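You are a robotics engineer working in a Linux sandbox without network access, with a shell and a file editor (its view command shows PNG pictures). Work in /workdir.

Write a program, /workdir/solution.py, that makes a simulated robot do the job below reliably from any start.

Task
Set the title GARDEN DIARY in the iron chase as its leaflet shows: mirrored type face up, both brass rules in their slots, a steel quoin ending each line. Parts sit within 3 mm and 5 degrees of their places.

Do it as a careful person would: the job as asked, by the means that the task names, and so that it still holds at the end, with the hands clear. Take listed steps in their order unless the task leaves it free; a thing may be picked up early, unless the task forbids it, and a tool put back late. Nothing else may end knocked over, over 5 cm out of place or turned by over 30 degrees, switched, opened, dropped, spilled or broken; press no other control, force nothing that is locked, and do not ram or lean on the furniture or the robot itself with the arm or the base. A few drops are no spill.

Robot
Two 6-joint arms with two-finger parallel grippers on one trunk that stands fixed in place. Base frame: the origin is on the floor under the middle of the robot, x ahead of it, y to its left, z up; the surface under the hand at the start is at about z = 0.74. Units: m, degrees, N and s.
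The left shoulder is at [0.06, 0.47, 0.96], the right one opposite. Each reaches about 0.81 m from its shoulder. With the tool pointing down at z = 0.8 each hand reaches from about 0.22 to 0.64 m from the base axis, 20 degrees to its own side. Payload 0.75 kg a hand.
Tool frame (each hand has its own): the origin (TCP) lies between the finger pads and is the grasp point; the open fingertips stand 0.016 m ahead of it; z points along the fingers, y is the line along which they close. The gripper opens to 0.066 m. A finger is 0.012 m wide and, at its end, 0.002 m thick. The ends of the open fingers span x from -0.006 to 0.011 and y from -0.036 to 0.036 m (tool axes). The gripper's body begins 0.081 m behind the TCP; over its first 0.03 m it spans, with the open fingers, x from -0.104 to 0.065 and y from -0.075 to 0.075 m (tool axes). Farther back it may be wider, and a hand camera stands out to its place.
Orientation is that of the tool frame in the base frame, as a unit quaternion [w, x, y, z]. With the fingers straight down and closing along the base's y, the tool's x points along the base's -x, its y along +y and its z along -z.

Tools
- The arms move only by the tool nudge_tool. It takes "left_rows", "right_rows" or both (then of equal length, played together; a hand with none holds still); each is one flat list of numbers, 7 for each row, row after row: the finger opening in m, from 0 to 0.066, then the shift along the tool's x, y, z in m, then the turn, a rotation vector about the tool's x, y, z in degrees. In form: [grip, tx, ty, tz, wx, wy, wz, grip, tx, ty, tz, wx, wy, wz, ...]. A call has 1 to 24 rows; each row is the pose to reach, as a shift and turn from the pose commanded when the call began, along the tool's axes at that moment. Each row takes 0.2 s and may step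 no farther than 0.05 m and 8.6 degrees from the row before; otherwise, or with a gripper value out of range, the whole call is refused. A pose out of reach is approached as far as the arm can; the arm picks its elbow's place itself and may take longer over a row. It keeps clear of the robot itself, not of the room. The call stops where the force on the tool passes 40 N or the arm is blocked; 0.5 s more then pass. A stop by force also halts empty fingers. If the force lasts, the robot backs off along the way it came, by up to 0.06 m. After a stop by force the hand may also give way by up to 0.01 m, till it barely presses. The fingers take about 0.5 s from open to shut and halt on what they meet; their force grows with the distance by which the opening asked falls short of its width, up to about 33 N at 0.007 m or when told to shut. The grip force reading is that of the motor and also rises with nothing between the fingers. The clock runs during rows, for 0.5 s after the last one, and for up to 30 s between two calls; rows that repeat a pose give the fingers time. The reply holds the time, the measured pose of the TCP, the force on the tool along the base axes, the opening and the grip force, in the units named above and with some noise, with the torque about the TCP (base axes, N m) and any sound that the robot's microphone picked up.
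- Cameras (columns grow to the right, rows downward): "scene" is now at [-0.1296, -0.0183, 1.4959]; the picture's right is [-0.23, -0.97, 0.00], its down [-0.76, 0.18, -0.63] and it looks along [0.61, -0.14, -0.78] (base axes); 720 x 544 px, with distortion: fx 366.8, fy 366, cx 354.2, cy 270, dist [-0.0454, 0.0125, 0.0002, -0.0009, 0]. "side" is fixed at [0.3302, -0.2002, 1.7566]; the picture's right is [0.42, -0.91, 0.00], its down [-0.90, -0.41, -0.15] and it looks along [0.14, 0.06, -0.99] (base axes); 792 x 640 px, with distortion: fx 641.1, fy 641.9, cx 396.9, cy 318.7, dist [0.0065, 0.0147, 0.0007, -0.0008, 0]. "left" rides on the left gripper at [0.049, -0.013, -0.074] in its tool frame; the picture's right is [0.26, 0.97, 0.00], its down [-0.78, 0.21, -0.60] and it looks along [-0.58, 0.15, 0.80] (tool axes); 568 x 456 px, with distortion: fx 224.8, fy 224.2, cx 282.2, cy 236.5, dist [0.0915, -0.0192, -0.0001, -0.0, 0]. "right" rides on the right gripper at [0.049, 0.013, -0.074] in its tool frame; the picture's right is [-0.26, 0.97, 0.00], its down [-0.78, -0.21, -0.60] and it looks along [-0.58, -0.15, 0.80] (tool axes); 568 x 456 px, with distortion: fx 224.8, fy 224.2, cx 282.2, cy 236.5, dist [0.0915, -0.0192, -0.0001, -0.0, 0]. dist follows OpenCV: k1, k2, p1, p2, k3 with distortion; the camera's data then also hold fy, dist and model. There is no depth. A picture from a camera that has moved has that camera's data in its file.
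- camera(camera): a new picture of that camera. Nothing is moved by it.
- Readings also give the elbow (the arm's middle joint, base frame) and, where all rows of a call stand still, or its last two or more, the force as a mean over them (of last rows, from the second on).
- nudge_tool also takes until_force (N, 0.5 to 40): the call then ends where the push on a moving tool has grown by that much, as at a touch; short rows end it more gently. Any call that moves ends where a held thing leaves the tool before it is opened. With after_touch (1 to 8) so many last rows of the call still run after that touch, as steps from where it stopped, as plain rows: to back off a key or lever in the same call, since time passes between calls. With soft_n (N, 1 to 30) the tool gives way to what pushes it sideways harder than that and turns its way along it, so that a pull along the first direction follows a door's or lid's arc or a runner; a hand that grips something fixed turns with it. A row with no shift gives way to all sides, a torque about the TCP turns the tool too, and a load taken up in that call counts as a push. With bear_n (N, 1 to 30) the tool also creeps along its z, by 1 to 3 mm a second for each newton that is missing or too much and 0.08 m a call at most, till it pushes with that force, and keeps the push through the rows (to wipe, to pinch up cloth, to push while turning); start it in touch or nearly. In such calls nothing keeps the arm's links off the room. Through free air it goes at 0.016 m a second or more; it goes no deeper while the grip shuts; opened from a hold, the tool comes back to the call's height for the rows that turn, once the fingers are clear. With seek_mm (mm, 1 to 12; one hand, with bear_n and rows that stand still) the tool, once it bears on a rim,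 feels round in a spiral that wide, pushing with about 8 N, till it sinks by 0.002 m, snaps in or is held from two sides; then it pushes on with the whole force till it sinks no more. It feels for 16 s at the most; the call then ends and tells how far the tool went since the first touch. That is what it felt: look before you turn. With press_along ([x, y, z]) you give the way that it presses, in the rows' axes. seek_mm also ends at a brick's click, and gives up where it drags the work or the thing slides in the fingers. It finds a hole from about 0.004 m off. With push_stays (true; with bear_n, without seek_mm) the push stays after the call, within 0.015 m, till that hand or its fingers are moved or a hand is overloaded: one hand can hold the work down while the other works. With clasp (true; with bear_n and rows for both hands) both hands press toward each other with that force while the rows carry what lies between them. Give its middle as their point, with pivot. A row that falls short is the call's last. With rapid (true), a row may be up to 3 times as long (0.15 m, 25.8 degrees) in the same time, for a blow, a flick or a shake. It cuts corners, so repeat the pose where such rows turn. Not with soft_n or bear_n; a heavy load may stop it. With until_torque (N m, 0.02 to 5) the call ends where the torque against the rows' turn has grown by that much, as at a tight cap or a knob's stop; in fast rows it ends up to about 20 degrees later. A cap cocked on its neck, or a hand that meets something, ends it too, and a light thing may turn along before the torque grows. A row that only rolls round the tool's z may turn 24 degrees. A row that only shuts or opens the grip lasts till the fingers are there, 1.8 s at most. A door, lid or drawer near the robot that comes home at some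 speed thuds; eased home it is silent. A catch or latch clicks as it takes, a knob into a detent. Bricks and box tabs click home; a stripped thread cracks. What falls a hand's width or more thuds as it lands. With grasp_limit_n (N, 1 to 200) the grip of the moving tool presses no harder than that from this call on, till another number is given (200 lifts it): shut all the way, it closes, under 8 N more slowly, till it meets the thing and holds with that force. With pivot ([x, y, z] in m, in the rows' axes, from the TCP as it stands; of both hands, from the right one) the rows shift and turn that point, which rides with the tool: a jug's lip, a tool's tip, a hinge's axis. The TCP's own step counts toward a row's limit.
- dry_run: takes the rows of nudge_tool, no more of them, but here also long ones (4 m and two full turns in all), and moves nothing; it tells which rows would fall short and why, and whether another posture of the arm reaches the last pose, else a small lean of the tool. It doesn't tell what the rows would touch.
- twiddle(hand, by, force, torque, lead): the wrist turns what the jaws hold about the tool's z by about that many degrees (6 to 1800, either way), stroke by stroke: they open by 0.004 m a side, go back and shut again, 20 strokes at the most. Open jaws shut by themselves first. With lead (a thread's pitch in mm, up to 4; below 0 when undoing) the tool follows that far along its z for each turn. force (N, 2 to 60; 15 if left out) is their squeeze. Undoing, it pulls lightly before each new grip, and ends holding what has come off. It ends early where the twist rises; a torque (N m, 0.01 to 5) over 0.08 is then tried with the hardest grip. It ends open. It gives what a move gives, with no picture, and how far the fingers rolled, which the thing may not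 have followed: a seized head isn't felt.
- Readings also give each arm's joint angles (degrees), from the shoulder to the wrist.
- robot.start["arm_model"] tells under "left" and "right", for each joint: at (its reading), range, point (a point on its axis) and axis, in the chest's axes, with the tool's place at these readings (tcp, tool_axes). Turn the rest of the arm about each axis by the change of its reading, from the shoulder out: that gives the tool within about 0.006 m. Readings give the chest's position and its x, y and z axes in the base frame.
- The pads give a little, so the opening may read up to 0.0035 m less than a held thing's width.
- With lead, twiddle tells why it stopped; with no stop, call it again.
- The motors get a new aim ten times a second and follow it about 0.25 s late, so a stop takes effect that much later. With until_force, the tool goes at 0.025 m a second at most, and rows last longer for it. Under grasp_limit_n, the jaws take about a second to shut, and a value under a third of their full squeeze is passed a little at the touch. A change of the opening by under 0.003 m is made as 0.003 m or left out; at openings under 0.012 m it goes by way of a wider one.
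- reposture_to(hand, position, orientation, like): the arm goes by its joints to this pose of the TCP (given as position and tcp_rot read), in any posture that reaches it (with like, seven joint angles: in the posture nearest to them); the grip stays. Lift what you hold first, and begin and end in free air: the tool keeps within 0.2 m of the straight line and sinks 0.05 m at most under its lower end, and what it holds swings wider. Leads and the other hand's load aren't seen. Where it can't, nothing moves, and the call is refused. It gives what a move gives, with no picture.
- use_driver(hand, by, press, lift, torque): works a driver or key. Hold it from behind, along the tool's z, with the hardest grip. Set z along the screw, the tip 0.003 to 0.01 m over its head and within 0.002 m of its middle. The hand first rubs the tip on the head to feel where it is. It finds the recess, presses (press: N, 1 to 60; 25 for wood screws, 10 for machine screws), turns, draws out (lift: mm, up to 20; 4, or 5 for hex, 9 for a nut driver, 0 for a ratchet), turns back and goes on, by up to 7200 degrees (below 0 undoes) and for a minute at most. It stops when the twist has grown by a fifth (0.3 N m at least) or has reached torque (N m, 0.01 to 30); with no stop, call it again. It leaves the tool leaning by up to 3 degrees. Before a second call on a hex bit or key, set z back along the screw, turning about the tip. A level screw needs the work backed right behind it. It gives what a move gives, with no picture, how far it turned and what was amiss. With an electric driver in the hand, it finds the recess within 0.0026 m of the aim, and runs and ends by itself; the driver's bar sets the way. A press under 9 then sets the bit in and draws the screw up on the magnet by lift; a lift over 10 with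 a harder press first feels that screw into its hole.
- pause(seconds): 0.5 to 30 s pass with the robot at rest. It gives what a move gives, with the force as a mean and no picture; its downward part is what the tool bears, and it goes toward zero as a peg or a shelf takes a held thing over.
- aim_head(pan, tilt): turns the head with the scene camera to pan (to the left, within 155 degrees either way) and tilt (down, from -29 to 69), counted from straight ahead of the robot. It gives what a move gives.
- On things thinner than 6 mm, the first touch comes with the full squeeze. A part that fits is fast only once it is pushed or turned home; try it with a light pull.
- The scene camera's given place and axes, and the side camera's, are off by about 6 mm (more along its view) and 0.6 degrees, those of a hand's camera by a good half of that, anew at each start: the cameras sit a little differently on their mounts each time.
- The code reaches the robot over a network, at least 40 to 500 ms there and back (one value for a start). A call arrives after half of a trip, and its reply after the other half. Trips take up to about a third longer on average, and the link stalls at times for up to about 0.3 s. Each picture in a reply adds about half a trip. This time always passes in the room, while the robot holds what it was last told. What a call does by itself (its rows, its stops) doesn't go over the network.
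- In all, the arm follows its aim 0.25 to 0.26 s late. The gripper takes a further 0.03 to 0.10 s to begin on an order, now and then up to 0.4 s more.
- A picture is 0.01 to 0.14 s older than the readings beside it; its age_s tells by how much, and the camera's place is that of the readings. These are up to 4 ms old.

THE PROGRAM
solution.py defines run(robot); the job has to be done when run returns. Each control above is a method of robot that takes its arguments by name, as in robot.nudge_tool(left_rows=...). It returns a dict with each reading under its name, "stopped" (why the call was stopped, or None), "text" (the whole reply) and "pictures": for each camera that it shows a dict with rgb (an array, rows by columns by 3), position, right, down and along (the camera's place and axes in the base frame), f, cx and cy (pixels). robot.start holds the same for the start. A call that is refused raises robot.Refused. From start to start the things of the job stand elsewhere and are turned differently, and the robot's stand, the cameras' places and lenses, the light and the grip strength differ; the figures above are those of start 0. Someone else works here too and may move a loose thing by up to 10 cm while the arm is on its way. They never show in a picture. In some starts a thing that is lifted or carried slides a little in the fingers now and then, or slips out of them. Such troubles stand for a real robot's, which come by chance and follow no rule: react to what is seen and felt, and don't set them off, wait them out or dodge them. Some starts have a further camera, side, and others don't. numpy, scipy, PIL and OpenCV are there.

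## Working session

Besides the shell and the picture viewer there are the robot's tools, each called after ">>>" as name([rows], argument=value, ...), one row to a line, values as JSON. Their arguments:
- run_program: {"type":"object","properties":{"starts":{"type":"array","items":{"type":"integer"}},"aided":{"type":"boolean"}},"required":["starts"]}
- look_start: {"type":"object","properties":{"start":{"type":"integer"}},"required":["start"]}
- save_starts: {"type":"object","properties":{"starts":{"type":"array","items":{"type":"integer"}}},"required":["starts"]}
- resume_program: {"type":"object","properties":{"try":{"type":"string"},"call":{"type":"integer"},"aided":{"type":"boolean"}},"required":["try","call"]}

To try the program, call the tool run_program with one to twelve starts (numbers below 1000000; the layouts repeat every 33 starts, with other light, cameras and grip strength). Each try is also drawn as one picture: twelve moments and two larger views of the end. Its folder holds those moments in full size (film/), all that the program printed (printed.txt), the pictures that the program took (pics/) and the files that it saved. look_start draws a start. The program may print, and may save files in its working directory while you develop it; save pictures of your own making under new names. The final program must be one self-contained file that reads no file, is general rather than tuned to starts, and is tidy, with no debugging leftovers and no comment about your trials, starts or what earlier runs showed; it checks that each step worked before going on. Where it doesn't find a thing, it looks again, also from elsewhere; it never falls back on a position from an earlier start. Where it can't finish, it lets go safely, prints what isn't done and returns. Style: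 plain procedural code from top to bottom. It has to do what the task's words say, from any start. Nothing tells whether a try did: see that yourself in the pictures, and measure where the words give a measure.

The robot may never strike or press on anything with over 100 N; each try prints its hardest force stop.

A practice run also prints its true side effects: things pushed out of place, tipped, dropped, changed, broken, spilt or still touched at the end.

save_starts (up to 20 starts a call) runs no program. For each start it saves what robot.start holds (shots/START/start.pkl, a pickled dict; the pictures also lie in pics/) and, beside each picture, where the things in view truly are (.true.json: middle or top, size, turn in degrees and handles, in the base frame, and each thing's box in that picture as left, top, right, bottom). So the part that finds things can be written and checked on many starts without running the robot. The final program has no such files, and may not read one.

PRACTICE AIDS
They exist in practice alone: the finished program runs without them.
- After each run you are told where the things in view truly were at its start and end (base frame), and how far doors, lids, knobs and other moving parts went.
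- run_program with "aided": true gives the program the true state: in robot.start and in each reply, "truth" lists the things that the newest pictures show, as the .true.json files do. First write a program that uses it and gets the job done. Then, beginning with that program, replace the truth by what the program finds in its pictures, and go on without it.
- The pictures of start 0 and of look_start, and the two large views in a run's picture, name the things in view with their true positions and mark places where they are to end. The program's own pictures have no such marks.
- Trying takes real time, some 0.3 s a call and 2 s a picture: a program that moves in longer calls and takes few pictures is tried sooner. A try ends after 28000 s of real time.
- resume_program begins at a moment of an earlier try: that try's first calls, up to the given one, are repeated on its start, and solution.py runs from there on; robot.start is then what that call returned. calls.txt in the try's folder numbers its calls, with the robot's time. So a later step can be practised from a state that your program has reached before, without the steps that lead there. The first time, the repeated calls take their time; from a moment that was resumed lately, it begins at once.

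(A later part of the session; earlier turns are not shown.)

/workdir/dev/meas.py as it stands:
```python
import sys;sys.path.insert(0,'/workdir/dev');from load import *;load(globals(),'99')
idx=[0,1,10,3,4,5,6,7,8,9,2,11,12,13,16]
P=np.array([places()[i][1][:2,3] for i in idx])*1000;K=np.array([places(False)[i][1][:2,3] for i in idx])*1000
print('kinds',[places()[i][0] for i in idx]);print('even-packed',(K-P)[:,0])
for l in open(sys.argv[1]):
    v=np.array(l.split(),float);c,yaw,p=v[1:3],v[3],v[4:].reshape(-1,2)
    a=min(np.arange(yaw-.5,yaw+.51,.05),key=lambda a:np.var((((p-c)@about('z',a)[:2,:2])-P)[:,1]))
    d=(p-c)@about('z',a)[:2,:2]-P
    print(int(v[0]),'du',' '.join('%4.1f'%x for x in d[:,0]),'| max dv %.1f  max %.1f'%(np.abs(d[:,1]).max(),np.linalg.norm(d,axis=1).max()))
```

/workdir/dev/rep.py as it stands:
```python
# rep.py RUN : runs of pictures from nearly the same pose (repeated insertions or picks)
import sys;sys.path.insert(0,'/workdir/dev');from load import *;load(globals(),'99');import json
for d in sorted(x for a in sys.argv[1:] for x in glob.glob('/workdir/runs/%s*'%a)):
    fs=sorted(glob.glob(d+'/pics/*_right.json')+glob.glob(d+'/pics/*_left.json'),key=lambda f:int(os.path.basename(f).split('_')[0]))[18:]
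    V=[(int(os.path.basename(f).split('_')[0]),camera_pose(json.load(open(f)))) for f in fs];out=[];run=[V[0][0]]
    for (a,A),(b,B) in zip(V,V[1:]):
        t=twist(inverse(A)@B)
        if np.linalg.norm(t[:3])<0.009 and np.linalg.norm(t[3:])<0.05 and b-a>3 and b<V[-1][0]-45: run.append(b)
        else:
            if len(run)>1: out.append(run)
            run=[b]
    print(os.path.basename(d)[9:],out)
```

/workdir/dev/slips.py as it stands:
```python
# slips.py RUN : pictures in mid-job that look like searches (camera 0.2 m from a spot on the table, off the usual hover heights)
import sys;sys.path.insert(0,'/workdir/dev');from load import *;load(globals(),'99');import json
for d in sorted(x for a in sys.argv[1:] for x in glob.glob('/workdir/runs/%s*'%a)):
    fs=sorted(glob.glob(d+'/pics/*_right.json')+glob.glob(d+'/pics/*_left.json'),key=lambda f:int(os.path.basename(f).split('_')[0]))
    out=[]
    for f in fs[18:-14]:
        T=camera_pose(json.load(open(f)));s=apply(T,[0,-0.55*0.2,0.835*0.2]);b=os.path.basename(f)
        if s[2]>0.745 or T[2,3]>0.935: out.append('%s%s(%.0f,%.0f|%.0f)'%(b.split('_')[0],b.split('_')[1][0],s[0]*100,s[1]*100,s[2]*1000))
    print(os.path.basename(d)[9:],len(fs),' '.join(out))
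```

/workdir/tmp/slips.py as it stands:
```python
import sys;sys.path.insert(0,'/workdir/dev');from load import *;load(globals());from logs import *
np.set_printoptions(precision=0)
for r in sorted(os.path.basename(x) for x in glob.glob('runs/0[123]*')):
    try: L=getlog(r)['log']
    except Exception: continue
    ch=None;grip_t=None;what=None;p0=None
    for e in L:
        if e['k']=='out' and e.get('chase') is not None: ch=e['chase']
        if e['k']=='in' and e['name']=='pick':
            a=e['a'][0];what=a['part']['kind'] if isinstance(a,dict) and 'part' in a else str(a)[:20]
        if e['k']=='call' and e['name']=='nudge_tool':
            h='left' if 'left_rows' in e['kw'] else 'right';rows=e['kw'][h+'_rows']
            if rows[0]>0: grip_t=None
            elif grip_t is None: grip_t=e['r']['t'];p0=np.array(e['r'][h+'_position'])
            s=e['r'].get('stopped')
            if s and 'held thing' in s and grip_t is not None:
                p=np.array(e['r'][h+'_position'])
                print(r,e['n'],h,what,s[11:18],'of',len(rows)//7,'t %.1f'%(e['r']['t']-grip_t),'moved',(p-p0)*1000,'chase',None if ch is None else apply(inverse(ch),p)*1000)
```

>>> run_program(starts=[507,508,509,510,511,512,513,514,515,516,517,518])

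```text
start 507: the program ran to its end; ended at 1087 s after 503 calls; force stops 0; side effects: none; picture: runs/095_start507/film.png
truly, at the start (base frame, m): iron chase middle [0.579, -0.147, 0.748], turned 160.0 degrees; letter g type middle [0.516, 0.113, 0.756], turned -109.0 degrees; letter a type middle [0.534, -0.342, 0.756], turned -101.0 degrees; letter r type middle [0.569, 0.045, 0.756], turned -111.0 degrees; letter d type middle [0.597, -0.401, 0.756], turned -89.0 degrees; letter e type middle [0.463, 0.182, 0.756], turned -100.0 degrees; letter n type middle [0.462, -0.39, 0.756], turned -96.0 degrees; leaf ornament middle [0.457, -0.444, 0.756], turned -101.0 degrees; letter d type middle [0.437, 0.077, 0.756], turned -104.0 degrees; letter i type middle [0.602, -0.347, 0.756], turned -90.0 degrees; letter a type middle [0.529, 0.166, 0.756], turned -102.0 degrees; letter r type middle [0.525, -0.449, 0.756], turned -96.0 degrees; letter y type middle [0.45, 0.13, 0.756], turned -104.0 degrees; leaf ornament middle [0.53, -0.395, 0.756], turned -96.0 degrees; brass rule middle [0.543, -0.501, 0.756], turned -5.0 degrees; steel quoin middle [0.503, 0.061, 0.755], turned -108.0 degrees
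truly, at the end (base frame, m): iron chase middle [0.429, -0.174, 0.748], turned 157.0 degrees; letter g type middle [0.354, -0.172, 0.758], turned 157.0 degrees; letter a type middle [0.378, -0.182, 0.758], turned 157.0 degrees; letter r type middle [0.447, -0.152, 0.758], turned 157.0 degrees; letter d type middle [0.42, -0.199, 0.758], turned 157.0 degrees; letter e type middle [0.439, -0.207, 0.758], turned 157.0 degrees; letter n type middle [0.462, -0.217, 0.758], turned 157.0 degrees; leaf ornament middle [0.372, -0.12, 0.758], turned 157.0 degrees; letter d type middle [0.39, -0.128, 0.758], turned 157.0 degrees; letter i type middle [0.407, -0.135, 0.758], turned 157.0 degrees; letter a type middle [0.425, -0.143, 0.758], turned 157.0 degrees; letter r type middle [0.4, -0.191, 0.758], turned 157.0 degrees; letter y type middle [0.469, -0.161, 0.758], turned 157.0 degrees; leaf ornament middle [0.487, -0.168, 0.758], turned 157.0 degrees; brass rule middle [0.404, -0.231, 0.758], turned 157.0 degrees; steel quoin middle [0.505, -0.176, 0.757], turned 157.0 degrees
All parts are set.

start 508: the program ran to its end; ended at 1028 s after 486 calls; force stops 0; side effects: none; picture: runs/095_start508/film.png
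truly, at the start (base frame, m): iron chase middle [0.588, -0.143, 0.748], turned 92.0 degrees; letter g type middle [0.458, 0.07, 0.756], turned -95.0 degrees; letter a type middle [0.405, -0.352, 0.756], turned -77.0 degrees; letter r type middle [0.526, 0.015, 0.756], turned -97.0 degrees; letter d type middle [0.487, -0.381, 0.756], turned -65.0 degrees; letter e type middle [0.391, 0.125, 0.756], turned -87.0 degrees; letter n type middle [0.359, -0.425, 0.756], turned -72.0 degrees; leaf ornament middle [0.376, -0.476, 0.756], turned -78.0 degrees; letter d type middle [0.39, 0.017, 0.756], turned -91.0 degrees; letter i type middle [0.47, -0.33, 0.756], turned -67.0 degrees; letter a type middle [0.459, 0.124, 0.756], turned -89.0 degrees; letter r type middle [0.441, -0.454, 0.756], turned -73.0 degrees; letter y type middle [0.39, 0.071, 0.756], turned -91.0 degrees; leaf ornament middle [0.423, -0.403, 0.756], turned -73.0 degrees; brass rule middle [0.478, -0.494, 0.756], turned 19.0 degrees; steel quoin middle [0.458, 0.016, 0.755], turned -95.0 degrees
truly, at the end (base frame, m): iron chase middle [0.373, -0.13, 0.748], turned 88.0 degrees; letter g type middle [0.348, -0.059, 0.758], turned 88.0 degrees; letter a type middle [0.347, -0.085, 0.758], turned 88.0 degrees; letter r type middle [0.4, -0.139, 0.758], turned 88.0 degrees; letter d type middle [0.345, -0.13, 0.758], turned 88.0 degrees; letter e type middle [0.344, -0.151, 0.758], turned 88.0 degrees; letter n type middle [0.344, -0.174, 0.758], turned 88.0 degrees; leaf ornament middle [0.403, -0.057, 0.758], turned 88.0 degrees; letter d type middle [0.402, -0.077, 0.758], turned 88.0 degrees; letter i type middle [0.401, -0.095, 0.758], turned 88.0 degrees; letter a type middle [0.401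, -0.115, 0.758], turned 88.0 degrees; letter r type middle [0.346, -0.109, 0.758], turned 88.0 degrees; letter y type middle [0.399, -0.162, 0.758], turned 88.0 degrees; leaf ornament middle [0.398, -0.182, 0.758], turned 88.0 degrees; brass rule middle [0.31, -0.127, 0.758], turned -92.0 degrees; steel quoin middle [0.397, -0.201, 0.757], turned 88.0 degrees
All parts are set.

start 509: the program ran to its end; ended at 1338 s after 547 calls; force stops 0; side effects: none; picture: runs/095_start509/film.png
truly, at the start (base frame, m): iron chase middle [0.533, -0.137, 0.748], turned -177.0 degrees; letter g type middle [0.515, 0.102, 0.756], turned -99.0 degrees; letter a type middle [0.521, -0.358, 0.756], turned -113.0 degrees; letter r type middle [0.579, 0.042, 0.756], turned -102.0 degrees; letter d type middle [0.569, -0.43, 0.756], turned -102.0 degrees; letter e type middle [0.452, 0.161, 0.756], turned -91.0 degrees; letter n type middle [0.44, -0.39, 0.756], turned -109.0 degrees; leaf ornament middle [0.423, -0.441, 0.756], turned -114.0 degrees; letter d type middle [0.443, 0.054, 0.756], turned -95.0 degrees; letter i type middle [0.586, -0.379, 0.756], turned -103.0 degrees; letter a type middle [0.52, 0.156, 0.756], turned -93.0 degrees; letter r type middle [0.488, -0.461, 0.756], turned -109.0 degrees; letter y type middle [0.448, 0.107, 0.756], turned -95.0 degrees; leaf ornament middle [0.504, -0.41, 0.756], turned -109.0 degrees; brass rule middle [0.494, -0.516, 0.756], turned -17.0 degrees; steel quoin middle [0.511, 0.048, 0.755], turned -99.0 degrees
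truly, at the end (base frame, m): iron chase middle [0.441, -0.196, 0.748], turned 173.0 degrees; letter g type middle [0.369, -0.215, 0.758], turned 173.0 degrees; letter a type middle [0.395, -0.218, 0.758], turned 173.0 degrees; letter r type middle [0.453, -0.17, 0.758], turned 173.0 degrees; letter d type middle [0.44, -0.223, 0.758], turned 173.0 degrees; letter e type middle [0.46, -0.226, 0.758], turned 173.0 degrees; letter n type middle [0.484, -0.229, 0.758], turned 173.0 degrees; leaf ornament middle [0.372, -0.16, 0.758], turned 173.0 degrees; letter d type middle [0.392, -0.162, 0.758], turned 173.0 degrees; letter i type middle [0.409, -0.165, 0.758], turned 173.0 degrees; letter a type middle [0.43, -0.167, 0.758], turned 173.0 degrees; letter r type middle [0.418, -0.221, 0.758], turned 173.0 degrees; letter y type middle [0.477, -0.173, 0.758], turned 173.0 degrees; leaf ornament middle [0.496, -0.175, 0.758], turned 173.0 degrees; brass rule middle [0.434, -0.258, 0.758], turned 173.0 degrees; steel quoin middle [0.515, -0.178, 0.757], turned 173.0 degrees
All parts are set.

start 510: the program ran to its end; ended at 967 s after 484 calls; force stops 0; side effects: none; picture: runs/095_start510/film.png
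truly, at the start (base frame, m): iron chase middle [0.514, -0.145, 0.748], turned -92.0 degrees; letter g type middle [0.527, 0.102, 0.756], turned -89.0 degrees; letter a type middle [0.473, -0.331, 0.756], turned -100.0 degrees; letter r type middle [0.601, 0.055, 0.756], turned -91.0 degrees; letter d type middle [0.537, -0.389, 0.756], turned -89.0 degrees; letter e type middle [0.454, 0.148, 0.756], turned -80.0 degrees; letter n type middle [0.401, -0.38, 0.756], turned -95.0 degrees; leaf ornament middle [0.397, -0.433, 0.756], turned -101.0 degrees; letter d type middle [0.466, 0.041, 0.756], turned -84.0 degrees; letter i type middle [0.541, -0.336, 0.756], turned -90.0 degrees; letter a type middle [0.522, 0.156, 0.756], turned -82.0 degrees; letter r type middle [0.465, -0.438, 0.756], turned -96.0 degrees; letter y type middle [0.46, 0.095, 0.756], turned -84.0 degrees; leaf ornament middle [0.469, -0.385, 0.756], turned -96.0 degrees; brass rule middle [0.483, -0.49, 0.756], turned -4.0 degrees; steel quoin middle [0.533, 0.048, 0.755], turned -88.0 degrees
truly, at the end (base frame, m): iron chase middle [0.429, -0.178, 0.748], turned -97.0 degrees; letter g type middle [0.448, -0.25, 0.758], turned -97.0 degrees; letter a type middle [0.451, -0.225, 0.758], turned -97.0 degrees; letter r type middle [0.403, -0.166, 0.758], turned -97.0 degrees; letter d type middle [0.457, -0.18, 0.758], turned -97.0 degrees; letter e type middle [0.459, -0.159, 0.758], turned -97.0 degrees; letter n type middle [0.462, -0.134, 0.758], turned -97.0 degrees; leaf ornament middle [0.394, -0.247, 0.758], turned -97.0 degrees; letter d type middle [0.396, -0.228, 0.758], turned -97.0 degrees; letter i type middle [0.398, -0.21, 0.758], turned -97.0 degrees; letter a type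 middle [0.4, -0.19, 0.758], turned -97.0 degrees; letter r type middle [0.454, -0.201, 0.758], turned -97.0 degrees; letter y type middle [0.406, -0.143, 0.758], turned -97.0 degrees; leaf ornament middle [0.408, -0.123, 0.758], turned -97.0 degrees; brass rule middle [0.492, -0.185, 0.758], turned -97.0 degrees; steel quoin middle [0.411, -0.104, 0.757], turned -97.0 degrees
All parts are set.

start 511: the program ran to its end; ended at 1147 s after 518 calls; force stops 0; side effects: none; picture: runs/095_start511/film.png
truly, at the start (base frame, m): iron chase middle [0.457, -0.16, 0.748], turned -165.0 degrees; letter g type middle [0.477, 0.116, 0.756], turned -94.0 degrees; letter a type middle [0.461, -0.327, 0.756], turned -96.0 degrees; letter r type middle [0.546, 0.063, 0.756], turned -96.0 degrees; letter d type middle [0.529, -0.381, 0.756], turned -85.0 degrees; letter e type middle [0.408, 0.169, 0.756], turned -85.0 degrees; letter n type middle [0.393, -0.38, 0.756], turned -91.0 degrees; leaf ornament middle [0.392, -0.434, 0.756], turned -97.0 degrees; letter d type middle [0.41, 0.061, 0.756], turned -90.0 degrees; letter i type middle [0.529, -0.327, 0.756], turned -86.0 degrees; letter a type middle [0.476, 0.17, 0.756], turned -88.0 degrees; letter r type middle [0.46, -0.435, 0.756], turned -92.0 degrees; letter y type middle [0.409, 0.115, 0.756], turned -89.0 degrees; leaf ornament middle [0.461, -0.381, 0.756], turned -92.0 degrees; brass rule middle [0.482, -0.485, 0.756], turned 0.0 degrees; steel quoin middle [0.478, 0.062, 0.755], turned -93.0 degrees
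truly, at the end (base frame, m): iron chase middle [0.457, -0.159, 0.748], turned -166.0 degrees; letter g type middle [0.396, -0.202, 0.758], turned -166.0 degrees; letter a type middle [0.421, -0.196, 0.758], turned -166.0 degrees; letter r type middle [0.458, -0.13, 0.758], turned -166.0 degrees; letter d type middle [0.465, -0.185, 0.758], turned -166.0 degrees; letter e type middle [0.485, -0.179, 0.758], turned -166.0 degrees; letter n type middle [0.509, -0.173, 0.758], turned -166.0 degrees; leaf ornament middle [0.379, -0.15, 0.758], turned -166.0 degrees; letter d type middle [0.398, -0.146, 0.758], turned -166.0 degrees; letter i type middle [0.416, -0.141, 0.758], turned -166.0 degrees; letter a type middle [0.435, -0.136, 0.758], turned -166.0 degrees; letter r type middle [0.444, -0.19, 0.758], turned -166.0 degrees; letter y type middle [0.481, -0.124, 0.758], turned -165.0 degrees; leaf ornament middle [0.5, -0.119, 0.758], turned -165.0 degrees; brass rule middle [0.473, -0.219, 0.758], turned -166.0 degrees; steel quoin middle [0.519, -0.114, 0.757], turned -166.0 degrees
All parts are set.

start 512: the program ran to its end; ended at 1020 s after 495 calls; force stops 0; side effects: none; picture: runs/095_start512/film.png
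truly, at the start (base frame, m): iron chase middle [0.466, -0.163, 0.748], turned -91.0 degrees; letter g type middle [0.522, 0.107, 0.756], turned -90.0 degrees; letter a type middle [0.408, -0.366, 0.756], turned -77.0 degrees; letter r type middle [0.594, 0.059, 0.756], turned -92.0 degrees; letter d type middle [0.49, -0.395, 0.756], turned -66.0 degrees; letter e type middle [0.45, 0.155, 0.756], turned -82.0 degrees; letter n type middle [0.361, -0.439, 0.756], turned -72.0 degrees; leaf ornament middle [0.379, -0.49, 0.756], turned -78.0 degrees; letter d type middle [0.459, 0.048, 0.756], turned -86.0 degrees; letter i type middle [0.472, -0.344, 0.756], turned -67.0 degrees; letter a type middle [0.518, 0.161, 0.756], turned -84.0 degrees; letter r type middle [0.443, -0.468, 0.756], turned -73.0 degrees; letter y type middle [0.454, 0.101, 0.756], turned -85.0 degrees; leaf ornament middle [0.426, -0.417, 0.756], turned -73.0 degrees; brass rule middle [0.48, -0.508, 0.756], turned 19.0 degrees; steel quoin middle [0.527, 0.053, 0.755], turned -89.0 degrees
truly, at the end (base frame, m): iron chase middle [0.466, -0.163, 0.748], turned -91.0 degrees; letter g type middle [0.492, -0.233, 0.758], turned -91.0 degrees; letter a type middle [0.492, -0.207, 0.758], turned -91.0 degrees; letter r type middle [0.439, -0.154, 0.758], turned -91.0 degrees; letter d type middle [0.494, -0.162, 0.758], turned -91.0 degrees; letter e type middle [0.494, -0.141, 0.758], turned -91.0 degrees; letter n type middle [0.494, -0.116, 0.758], turned -91.0 degrees; leaf ornament middle [0.437, -0.236, 0.758], turned -91.0 degrees; letter d type middle [0.438, -0.216, 0.758], turned -91.0 degrees; letter i type middle [0.438, -0.198, 0.758], turned -91.0 degrees; letter a type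 middle [0.439, -0.177, 0.758], turned -91.0 degrees; letter r type middle [0.493, -0.183, 0.758], turned -91.0 degrees; letter y type middle [0.44, -0.13, 0.758], turned -91.0 degrees; leaf ornament middle [0.44, -0.11, 0.758], turned -91.0 degrees; brass rule middle [0.529, -0.164, 0.758], turned 89.0 degrees; steel quoin middle [0.441, -0.091, 0.757], turned -91.0 degrees
All parts are set.

start 513: the program ran to its end; ended at 1103 s after 512 calls; force stops 0; side effects: none; picture: runs/095_start513/film.png
truly, at the start (base frame, m): iron chase middle [0.507, -0.101, 0.748], turned 9.0 degrees; letter g type middle [0.579, 0.118, 0.756], turned -100.0 degrees; letter a type middle [0.445, -0.262, 0.756], turned -93.0 degrees; letter r type middle [0.642, 0.058, 0.756], turned -102.0 degrees; letter d type middle [0.516, -0.312, 0.756], turned -81.0 degrees; letter e type middle [0.517, 0.178, 0.756], turned -91.0 degrees; letter n type middle [0.38, -0.319, 0.756], turned -88.0 degrees; leaf ornament middle [0.383, -0.373, 0.756], turned -93.0 degrees; letter d type middle [0.507, 0.07, 0.756], turned -95.0 degrees; letter i type middle [0.513, -0.258, 0.756], turned -83.0 degrees; letter a type middle [0.584, 0.172, 0.756], turned -94.0 degrees; letter r type middle [0.451, -0.369, 0.756], turned -89.0 degrees; letter y type middle [0.512, 0.124, 0.756], turned -95.0 degrees; leaf ornament middle [0.448, -0.315, 0.756], turned -89.0 degrees; brass rule middle [0.476, -0.418, 0.756], turned 3.0 degrees; steel quoin middle [0.575, 0.064, 0.755], turned -99.0 degrees
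truly, at the end (base frame, m): iron chase middle [0.376, -0.132, 0.748], turned 4.0 degrees; letter g type middle [0.443, -0.099, 0.758], turned 4.0 degrees; letter a type middle [0.418, -0.101, 0.758], turned 4.0 degrees; letter r type middle [0.369, -0.159, 0.758], turned 4.0 degrees; letter d type middle [0.372, -0.104, 0.758], turned 4.0 degrees; letter e type middle [0.352, -0.106, 0.758], turned 4.0 degrees; letter n type middle [0.329, -0.108, 0.758], turned 4.0 degrees; leaf ornament middle [0.451, -0.153, 0.758], turned 4.0 degrees; letter d type middle [0.431, -0.155, 0.758], turned 4.0 degrees; letter i type middle [0.413, -0.156, 0.758], turned 4.0 degrees; letter a type middle [0.393, -0.158, 0.758], turned 4.0 degrees; letter r type middle [0.394, -0.103, 0.758], turned 4.0 degrees; letter y type middle [0.346, -0.161, 0.758], turned 4.0 degrees; leaf ornament middle [0.327, -0.162, 0.758], turned 4.0 degrees; brass rule middle [0.372, -0.069, 0.758], turned -176.0 degrees; steel quoin middle [0.307, -0.164, 0.757], turned 5.0 degrees
All parts are set.

start 514: the program ran to its end; ended at 1107 s after 500 calls; force stops 0; side effects: none; picture: runs/095_start514/film.png
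truly, at the start (base frame, m): iron chase middle [0.522, -0.103, 0.748], turned -90.0 degrees; letter g type middle [0.51, 0.15, 0.756], turned -92.0 degrees; letter a type middle [0.517, -0.319, 0.756], turned -82.0 degrees; letter r type middle [0.58, 0.099, 0.756], turned -94.0 degrees; letter d type middle [0.596, -0.356, 0.756], turned -71.0 degrees; letter e type middle [0.439, 0.201, 0.756], turned -84.0 degrees; letter n type middle [0.463, -0.387, 0.756], turned -78.0 degrees; leaf ornament middle [0.476, -0.44, 0.756], turned -83.0 degrees; letter d type middle [0.444, 0.093, 0.756], turned -88.0 degrees; letter i type middle [0.583, -0.303, 0.756], turned -72.0 degrees; letter a type middle [0.507, 0.204, 0.756], turned -86.0 degrees; letter r type middle [0.542, -0.424, 0.756], turned -78.0 degrees; letter y type middle [0.442, 0.147, 0.756], turned -88.0 degrees; leaf ornament middle [0.53, -0.371, 0.756], turned -78.0 degrees; brass rule middle [0.575, -0.468, 0.756], turned 13.0 degrees; steel quoin middle [0.512, 0.096, 0.755], turned -92.0 degrees
truly, at the end (base frame, m): iron chase middle [0.425, -0.163, 0.748], turned -94.0 degrees; letter g type middle [0.448, -0.235, 0.758], turned -94.0 degrees; letter a type middle [0.449, -0.209, 0.758], turned -94.0 degrees; letter r type middle [0.399, -0.152, 0.758], turned -94.0 degrees; letter d type middle [0.453, -0.163, 0.758], turned -94.0 degrees; letter e type middle [0.454, -0.143, 0.758], turned -94.0 degrees; letter n type middle [0.456, -0.118, 0.758], turned -94.0 degrees; leaf ornament middle [0.393, -0.234, 0.758], turned -94.0 degrees; letter d type middle [0.394, -0.214, 0.758], turned -94.0 degrees; letter i type middle [0.395, -0.196, 0.758], turned -94.0 degrees; letter a type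 middle [0.397, -0.176, 0.758], turned -94.0 degrees; letter r type middle [0.451, -0.185, 0.758], turned -94.0 degrees; letter y type middle [0.4, -0.129, 0.758], turned -94.0 degrees; leaf ornament middle [0.402, -0.109, 0.758], turned -94.0 degrees; brass rule middle [0.488, -0.167, 0.758], turned 86.0 degrees; steel quoin middle [0.403, -0.09, 0.757], turned -94.0 degrees
All parts are set.

start 515: the program ran to its end; ended at 1181 s after 507 calls; force stops 0; side effects: none; picture: runs/095_start515/film.png
truly, at the start (base frame, m): iron chase middle [0.439, -0.113, 0.748], turned 0.0 degrees; letter g type middle [0.566, 0.123, 0.756], turned -99.0 degrees; letter a type middle [0.589, -0.287, 0.756], turned -109.0 degrees; letter r type middle [0.63, 0.064, 0.756], turned -101.0 degrees; letter d type middle [0.642, -0.356, 0.756], turned -98.0 degrees; letter e type middle [0.502, 0.182, 0.756], turned -91.0 degrees; letter n type middle [0.51, -0.324, 0.756], turned -105.0 degrees; leaf ornament middle [0.498, -0.376, 0.756], turned -110.0 degrees; letter d type middle [0.494, 0.074, 0.756], turned -95.0 degrees; letter i type middle [0.655, -0.303, 0.756], turned -99.0 degrees; letter a type middle [0.57, 0.177, 0.756], turned -93.0 degrees; letter r type middle [0.564, -0.392, 0.756], turned -105.0 degrees; letter y type middle [0.498, 0.128, 0.756], turned -94.0 degrees; leaf ornament middle [0.576, -0.34, 0.756], turned -105.0 degrees; brass rule middle [0.573, -0.446, 0.756], turned -14.0 degrees; steel quoin middle [0.562, 0.069, 0.755], turned -98.0 degrees
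truly, at the end (base frame, m): iron chase middle [0.388, -0.141, 0.748], turned -2.0 degrees; letter g type middle [0.459, -0.116, 0.758], turned -2.0 degrees; letter a type middle [0.433, -0.115, 0.758], turned -2.0 degrees; letter r type middle [0.379, -0.168, 0.758], turned -2.0 degrees; letter d type middle [0.388, -0.114, 0.758], turned -2.0 degrees; letter e type middle [0.367, -0.113, 0.758], turned -2.0 degrees; letter n type middle [0.343, -0.113, 0.758], turned -2.0 degrees; leaf ornament middle [0.461, -0.171, 0.758], turned -2.0 degrees; letter d type middle [0.441, -0.17, 0.758], turned -2.0 degrees; letter i type middle [0.423, -0.17, 0.758], turned -2.0 degrees; letter a type middle [0.403, -0.169, 0.758], turned -2.0 degrees; letter r type middle [0.409, -0.115, 0.758], turned -2.0 degrees; letter y type middle [0.355, -0.167, 0.758], turned -2.0 degrees; leaf ornament middle [0.336, -0.167, 0.758], turned -2.0 degrees; brass rule middle [0.391, -0.079, 0.758], turned -2.0 degrees; steel quoin middle [0.316, -0.166, 0.757], turned -2.0 degrees
All parts are set.

start 516: the program ran to its end; ended at 1030 s after 482 calls; force stops 0; side effects: none; picture: runs/095_start516/film.png
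truly, at the start (base frame, m): iron chase middle [0.516, -0.145, 0.748], turned -93.0 degrees; letter g type middle [0.437, 0.105, 0.756], turned -110.0 degrees; letter a type middle [0.519, -0.357, 0.756], turned -102.0 degrees; letter r type middle [0.488, 0.035, 0.756], turned -112.0 degrees; letter d type middle [0.581, -0.418, 0.756], turned -91.0 degrees; letter e type middle [0.386, 0.175, 0.756], turned -102.0 degrees; letter n type middle [0.445, -0.403, 0.756], turned -97.0 degrees; leaf ornament middle [0.439, -0.456, 0.756], turned -103.0 degrees; letter d type middle [0.357, 0.071, 0.756], turned -106.0 degrees; letter i type middle [0.586, -0.364, 0.756], turned -92.0 degrees; letter a type middle [0.451, 0.157, 0.756], turned -104.0 degrees; letter r type middle [0.507, -0.464, 0.756], turned -98.0 degrees; letter y type middle [0.371, 0.123, 0.756], turned -105.0 degrees; leaf ornament middle [0.513, -0.41, 0.756], turned -98.0 degrees; brass rule middle [0.523, -0.516, 0.756], turned -6.0 degrees; steel quoin middle [0.423, 0.053, 0.755], turned -109.0 degrees
truly, at the end (base frame, m): iron chase middle [0.436, -0.188, 0.748], turned -97.0 degrees; letter g type middle [0.454, -0.261, 0.758], turned -97.0 degrees; letter a type middle [0.458, -0.235, 0.758], turned -97.0 degrees; letter r type middle [0.41, -0.177, 0.758], turned -97.0 degrees; letter d type middle [0.463, -0.191, 0.758], turned -97.0 degrees; letter e type middle [0.466, -0.17, 0.758], turned -97.0 degrees; letter n type middle [0.469, -0.145, 0.758], turned -97.0 degrees; leaf ornament middle [0.4, -0.258, 0.758], turned -97.0 degrees; letter d type middle [0.402, -0.238, 0.758], turned -97.0 degrees; letter i type middle [0.405, -0.22, 0.758], turned -97.0 degrees; letter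 a type middle [0.407, -0.2, 0.758], turned -97.0 degrees; letter r type middle [0.46, -0.212, 0.758], turned -97.0 degrees; letter y type middle [0.413, -0.153, 0.758], turned -97.0 degrees; leaf ornament middle [0.415, -0.134, 0.758], turned -97.0 degrees; brass rule middle [0.498, -0.196, 0.758], turned -97.0 degrees; steel quoin middle [0.418, -0.115, 0.757], turned -97.0 degrees
All parts are set.

start 517: the program ran to its end; ended at 1342 s after 602 calls; force stops 0; side effects: none; picture: runs/095_start517/film.png
truly, at the start (base frame, m): iron chase middle [0.625, -0.153, 0.748], turned 101.0 degrees; letter g type middle [0.511, 0.096, 0.756], turned -83.0 degrees; letter a type middle [0.541, -0.318, 0.756], turned -98.0 degrees; letter r type middle [0.588, 0.057, 0.756], turned -85.0 degrees; letter d type middle [0.607, -0.375, 0.756], turned -87.0 degrees; letter e type middle [0.433, 0.135, 0.756], turned -74.0 degrees; letter n type middle [0.471, -0.369, 0.756], turned -94.0 degrees; leaf ornament middle [0.469, -0.423, 0.756], turned -99.0 degrees; letter d type middle [0.455, 0.029, 0.756], turned -78.0 degrees; letter i type middle [0.609, -0.321, 0.756], turned -88.0 degrees; letter a type middle [0.499, 0.149, 0.756], turned -76.0 degrees; letter r type middle [0.537, -0.426, 0.756], turned -94.0 degrees; letter y type middle [0.444, 0.082, 0.756], turned -78.0 degrees; leaf ornament middle [0.539, -0.372, 0.756], turned -94.0 degrees; brass rule middle [0.557, -0.476, 0.756], turned -2.0 degrees; steel quoin middle [0.522, 0.043, 0.755], turned -82.0 degrees
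truly, at the end (base frame, m): iron chase middle [0.413, -0.164, 0.748], turned 97.0 degrees; letter g type middle [0.378, -0.098, 0.758], turned 97.0 degrees; letter a type middle [0.381, -0.123, 0.758], turned 97.0 degrees; letter r type middle [0.442, -0.169, 0.758], turned 97.0 degrees; letter d type middle [0.387, -0.168, 0.758], turned 97.0 degrees; letter e type middle [0.389, -0.189, 0.758], turned 97.0 degrees; letter n type middle [0.392, -0.213, 0.758], turned 97.0 degrees; leaf ornament middle [0.432, -0.087, 0.758], turned 97.0 degrees; letter d type middle [0.435, -0.107, 0.758], turned 97.0 degrees; letter i type middle [0.437, -0.125, 0.758], turned 97.0 degrees; letter a type middle [0.439, -0.145, 0.758], turned 97.0 degrees; letter r type middle [0.384, -0.147, 0.758], turned 97.0 degrees; letter y type middle [0.444, -0.19, 0.758], turned 97.0 degrees; leaf ornament middle [0.446, -0.209, 0.758], turned 97.0 degrees; brass rule middle [0.352, -0.171, 0.758], turned 97.0 degrees; steel quoin middle [0.449, -0.229, 0.757], turned 97.0 degrees
All parts are set.

start 518: the program ran to its end; ended at 1182 s after 520 calls; force stops 0; side effects: none; picture: runs/095_start518/film.png
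truly, at the start (base frame, m): iron chase middle [0.488, -0.154, 0.748], turned -172.0 degrees; letter g type middle [0.5, 0.117, 0.756], turned -89.0 degrees; letter a type middle [0.49, -0.344, 0.756], turned -85.0 degrees; letter r type middle [0.573, 0.07, 0.756], turned -91.0 degrees; letter d type middle [0.567, -0.384, 0.756], turned -74.0 degrees; letter e type middle [0.427, 0.164, 0.756], turned -80.0 degrees; letter n type middle [0.433, -0.41, 0.756], turned -80.0 degrees; leaf ornament middle [0.443, -0.463, 0.756], turned -86.0 degrees; letter d type middle [0.438, 0.056, 0.756], turned -84.0 degrees; letter i type middle [0.557, -0.331, 0.756], turned -75.0 degrees; letter a type middle [0.494, 0.171, 0.756], turned -83.0 degrees; letter r type middle [0.51, -0.45, 0.756], turned -81.0 degrees; letter y type middle [0.432, 0.11, 0.756], turned -84.0 degrees; leaf ornament middle [0.5, -0.397, 0.756], turned -81.0 degrees; brass rule middle [0.541, -0.495, 0.756], turned 11.0 degrees; steel quoin middle [0.505, 0.063, 0.755], turned -88.0 degrees
truly, at the end (base frame, m): iron chase middle [0.446, -0.181, 0.748], turned -172.0 degrees; letter g type middle [0.381, -0.217, 0.758], turned -172.0 degrees; letter a type middle [0.406, -0.213, 0.758], turned -172.0 degrees; letter r type middle [0.451, -0.152, 0.758], turned -172.0 degrees; letter d type middle [0.451, -0.207, 0.758], turned -172.0 degrees; letter e type middle [0.472, -0.205, 0.758], turned -172.0 degrees; letter n type middle [0.496, -0.201, 0.758], turned -172.0 degrees; leaf ornament middle [0.37, -0.163, 0.758], turned -172.0 degrees; letter d type middle [0.39, -0.161, 0.758], turned -172.0 degrees; letter i type middle [0.407, -0.158, 0.758], turned -172.0 degrees; letter a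 type middle [0.427, -0.155, 0.758], turned -172.0 degrees; letter r type middle [0.43, -0.21, 0.758], turned -172.0 degrees; letter y type middle [0.475, -0.149, 0.758], turned -172.0 degrees; leaf ornament middle [0.494, -0.146, 0.758], turned -172.0 degrees; brass rule middle [0.455, -0.242, 0.758], turned 8.0 degrees; steel quoin middle [0.513, -0.144, 0.757], turned -172.0 degrees
All parts are set.
```

```bash
cd /workdir && export OPENBLAS_NUM_THREADS=1 && cmp solution.py tmp/final_095.py && echo same; cat > tmp/end095.txt <<'E'
507 429 -174 157 354 -172 378 -182 447 -152 420 -199 439 -207 462 -217 372 -120 390 -128 407 -135 425 -143 400 -191 469 -161 487 -168 404 -231 505 -176
508 373 -130 88 348 -59 347 -85 400 -139 345 -130 344 -151 344 -174 403 -57 402 -77 401 -95 401 -115 346 -109 399 -162 398 -182 310 -127 397 -201
509 441 -196 173 369 -215 395 -218 453 -170 440 -223 460 -226 484 -229 372 -160 392 -162 409 -165 430 -167 418 -221 477 -173 496 -175 434 -258 515 -178
510 429 -178 -97 448 -250 451 -225 403 -166 457 -180 459 -159 462 -134 394 -247 396 -228 398 -210 400 -190 454 -201 406 -143 408 -123 492 -185 411 -104
511 457 -159 -166 396 -202 421 -196 458 -130 465 -185 485 -179 509 -173 379 -150 398 -146 416 -141 435 -136 444 -190 481 -124 500 -119 473 -219 519 -114
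512 466 -163 -91 492 -233 492 -207 439 -154 494 -162 494 -141 494 -116 437 -236 438 -216 438 -198 439 -177 493 -183 440 -130 440 -110 529 -164 441 -91
513 376 -132 4 443 -99 418 -101 369 -159 372 -104 352 -106 329 -108 451 -153 431 -155 413 -156 393 -158 394 -103 346 -161 327 -162 372 -69 307 -164
514 425 -163 -94 448 -235 449 -209 399 -152 453 -163 454 -143 456 -118 393 -234 394 -214 395 -196 397 -176 451 -185 400 -129 402 -109 488 -167 403 -90
515 388 -141 -2 459 -116 433 -115 379 -168 388 -114 367 -113 343 -113 461 -171 441 -170 423 -170 403 -169 409 -115 355 -167 336 -167 391 -79 316 -166
516 436 -188 -97 454 -261 458 -235 410 -177 463 -191 466 -170 469 -145 400 -258 402 -238 405 -220 407 -200 460 -212 413 -153 415 -134 498 -196 418 -115
517 413 -164 97 378 -98 381 -123 442 -169 387 -168 389 -189 392 -213 432 -87 435 -107 437 -125 439 -145 384 -147 444 -190 446 -209 352 -171 449 -229
518 446 -181 -172 381 -217 406 -213 451 -152 451 -207 472 -205 496 -201 370 -163 390 -161 407 -158 427 -155 430 -210 475 -149 494 -146 455 -242 513 -144
E
python dev/meas.py tmp/end095.txt | awk 'NR>2{print $1,$(NF-4),$(NF-3),$(NF-2),$(NF-1),$NF}'; python dev/endp.py tmp/end095.txt 095
```

```text
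same
507 max dv 0.9 max 2.0
508 max dv 0.8 max 2.1
509 max dv 0.6 max 1.8
510 max dv 0.9 max 1.5
511 max dv 1.1 max 1.9
512 max dv 0.8 max 1.8
513 max dv 1.1 max 1.7
514 max dv 0.7 max 1.6
515 max dv 0.9 max 2.0
516 max dv 0.7 max 2.4
517 max dv 1.1 max 2.2
518 max dv 1.1 max 1.9
```

View /workdir/tmp/a1.png

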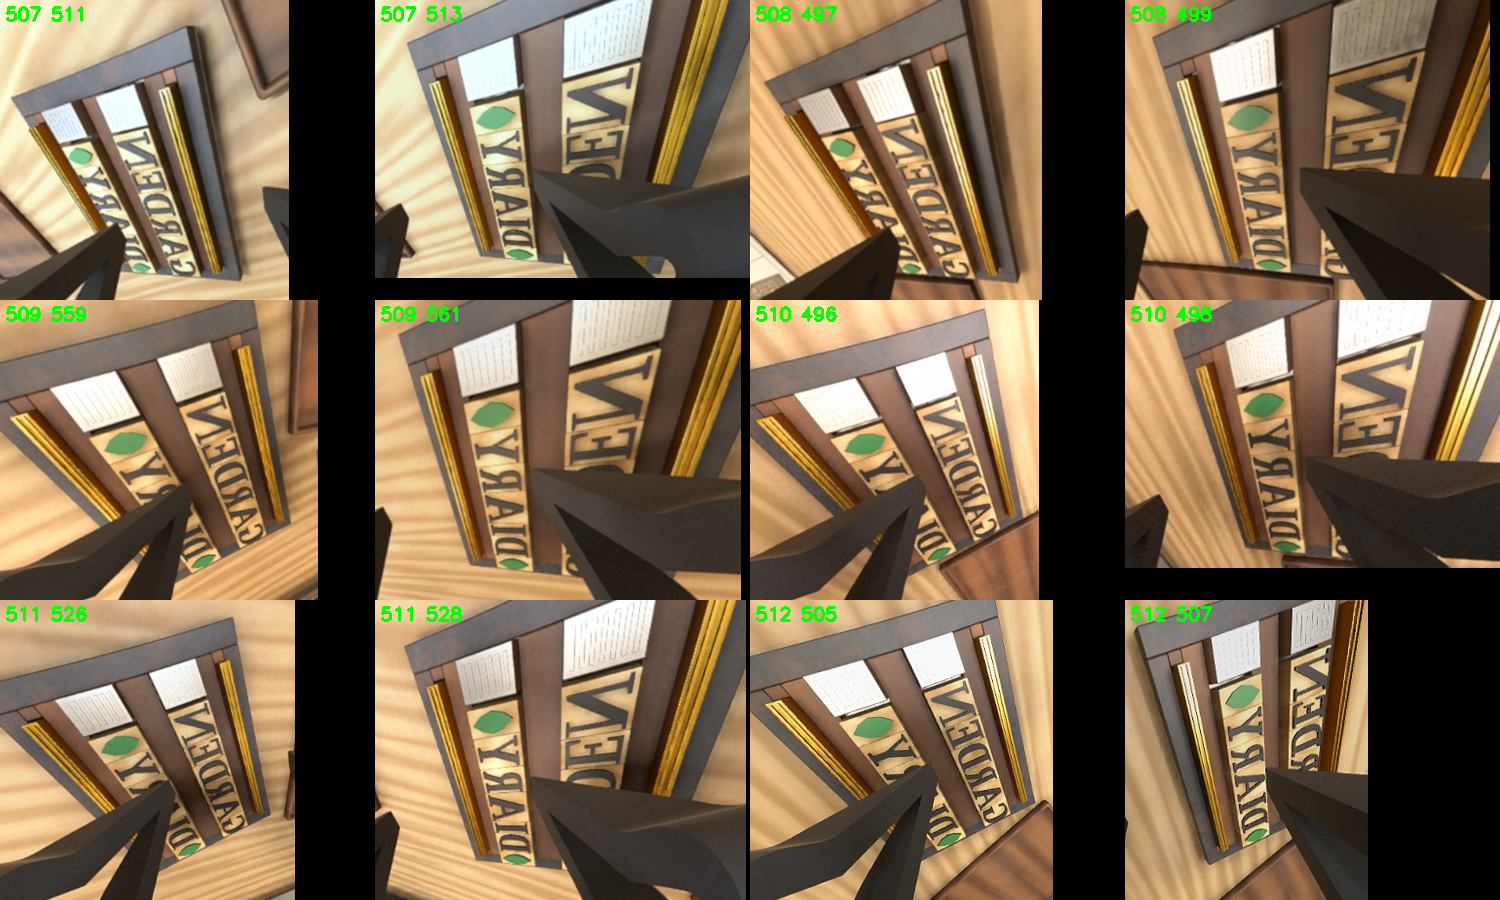

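View /workdir/tmp/a2.png

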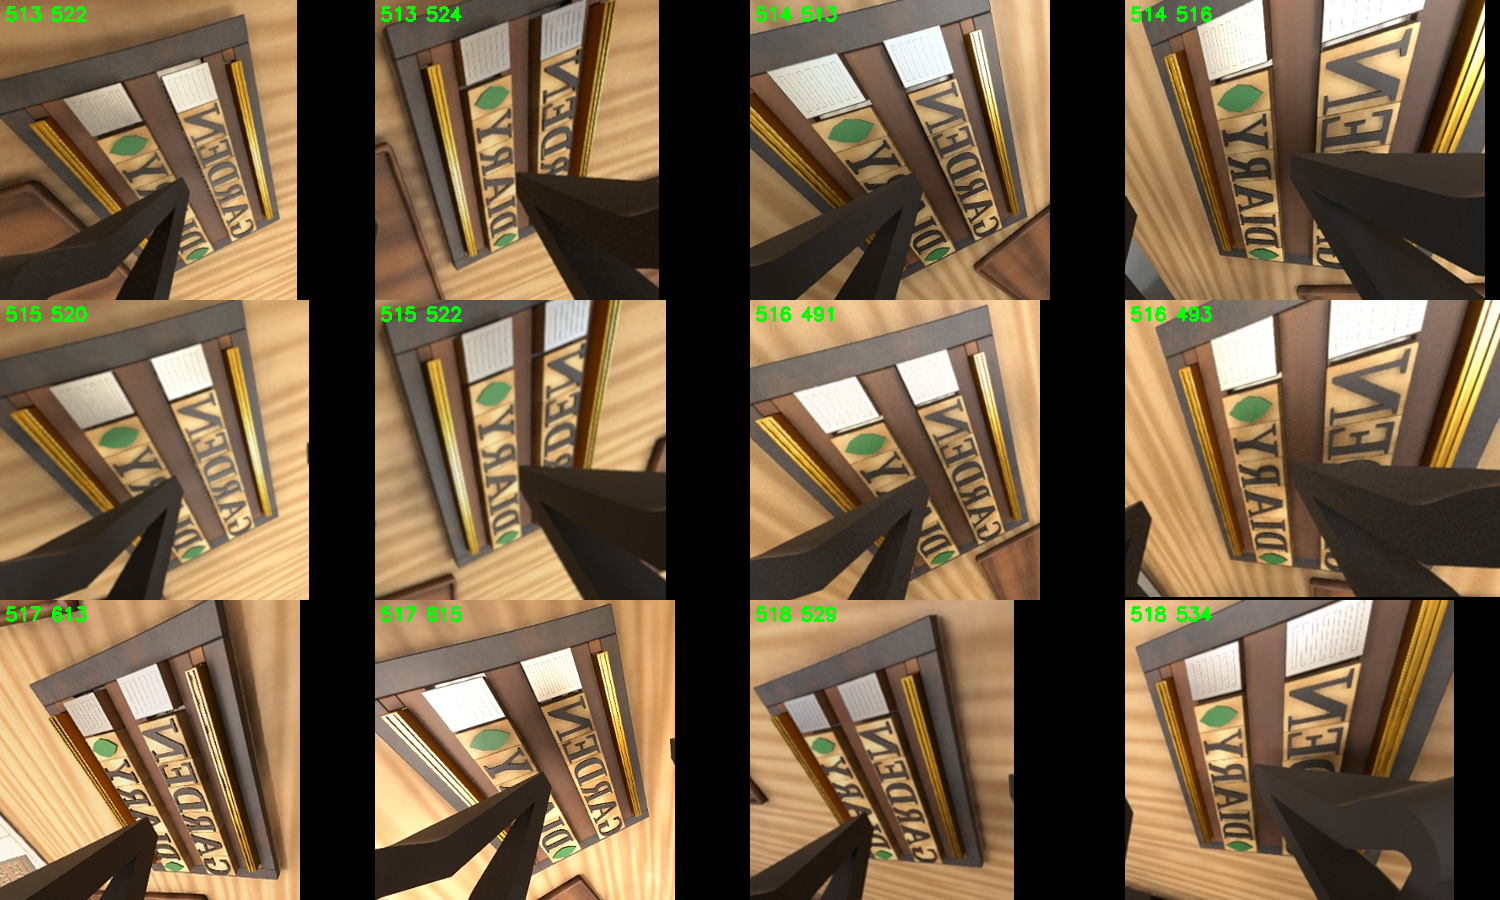

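```bash
cd /workdir && cmp solution.py tmp/final_095.py && echo same && export OPENBLAS_NUM_THREADS=1 && python dev/slips.py 095 2>&1 | tail -40; python dev/rep.py 095 2>&1 | tail -40
```

```text
same
507 104 067r(42,-17|760)
508 107 070r(37,-13|771) 118r(37,-13|769) 350r(37,-13|766)
509 111 053r(52,-13|762) 071r(43,-18|766) 456r(43,-19|763) 512r(30,-30|769)
510 105 064r(43,-19|765)
511 107 428r(46,-16|758)
512 105 388r(55,-8|747) 425r(42,-8|746)
513 107 053r(51,-11|755) 075r(37,-14|758)
514 106 065r(42,-17|773)
515 109 063r(39,-16|764) 183r(27,-1|766)
516 104 064r(43,-21|766)
517 126 070r(41,-16|760) 478r(30,-3|767) 576r(41,-17|757)
518 106 062r(45,-17|755) 434r(45,-17|754)
507 []
508 []
509 [[345, 352]]
510 [[117, 125]]
511 [[347, 354]]
512 [[162, 168]]
513 []
514 []
515 []
516 []
517 []
518 []
```

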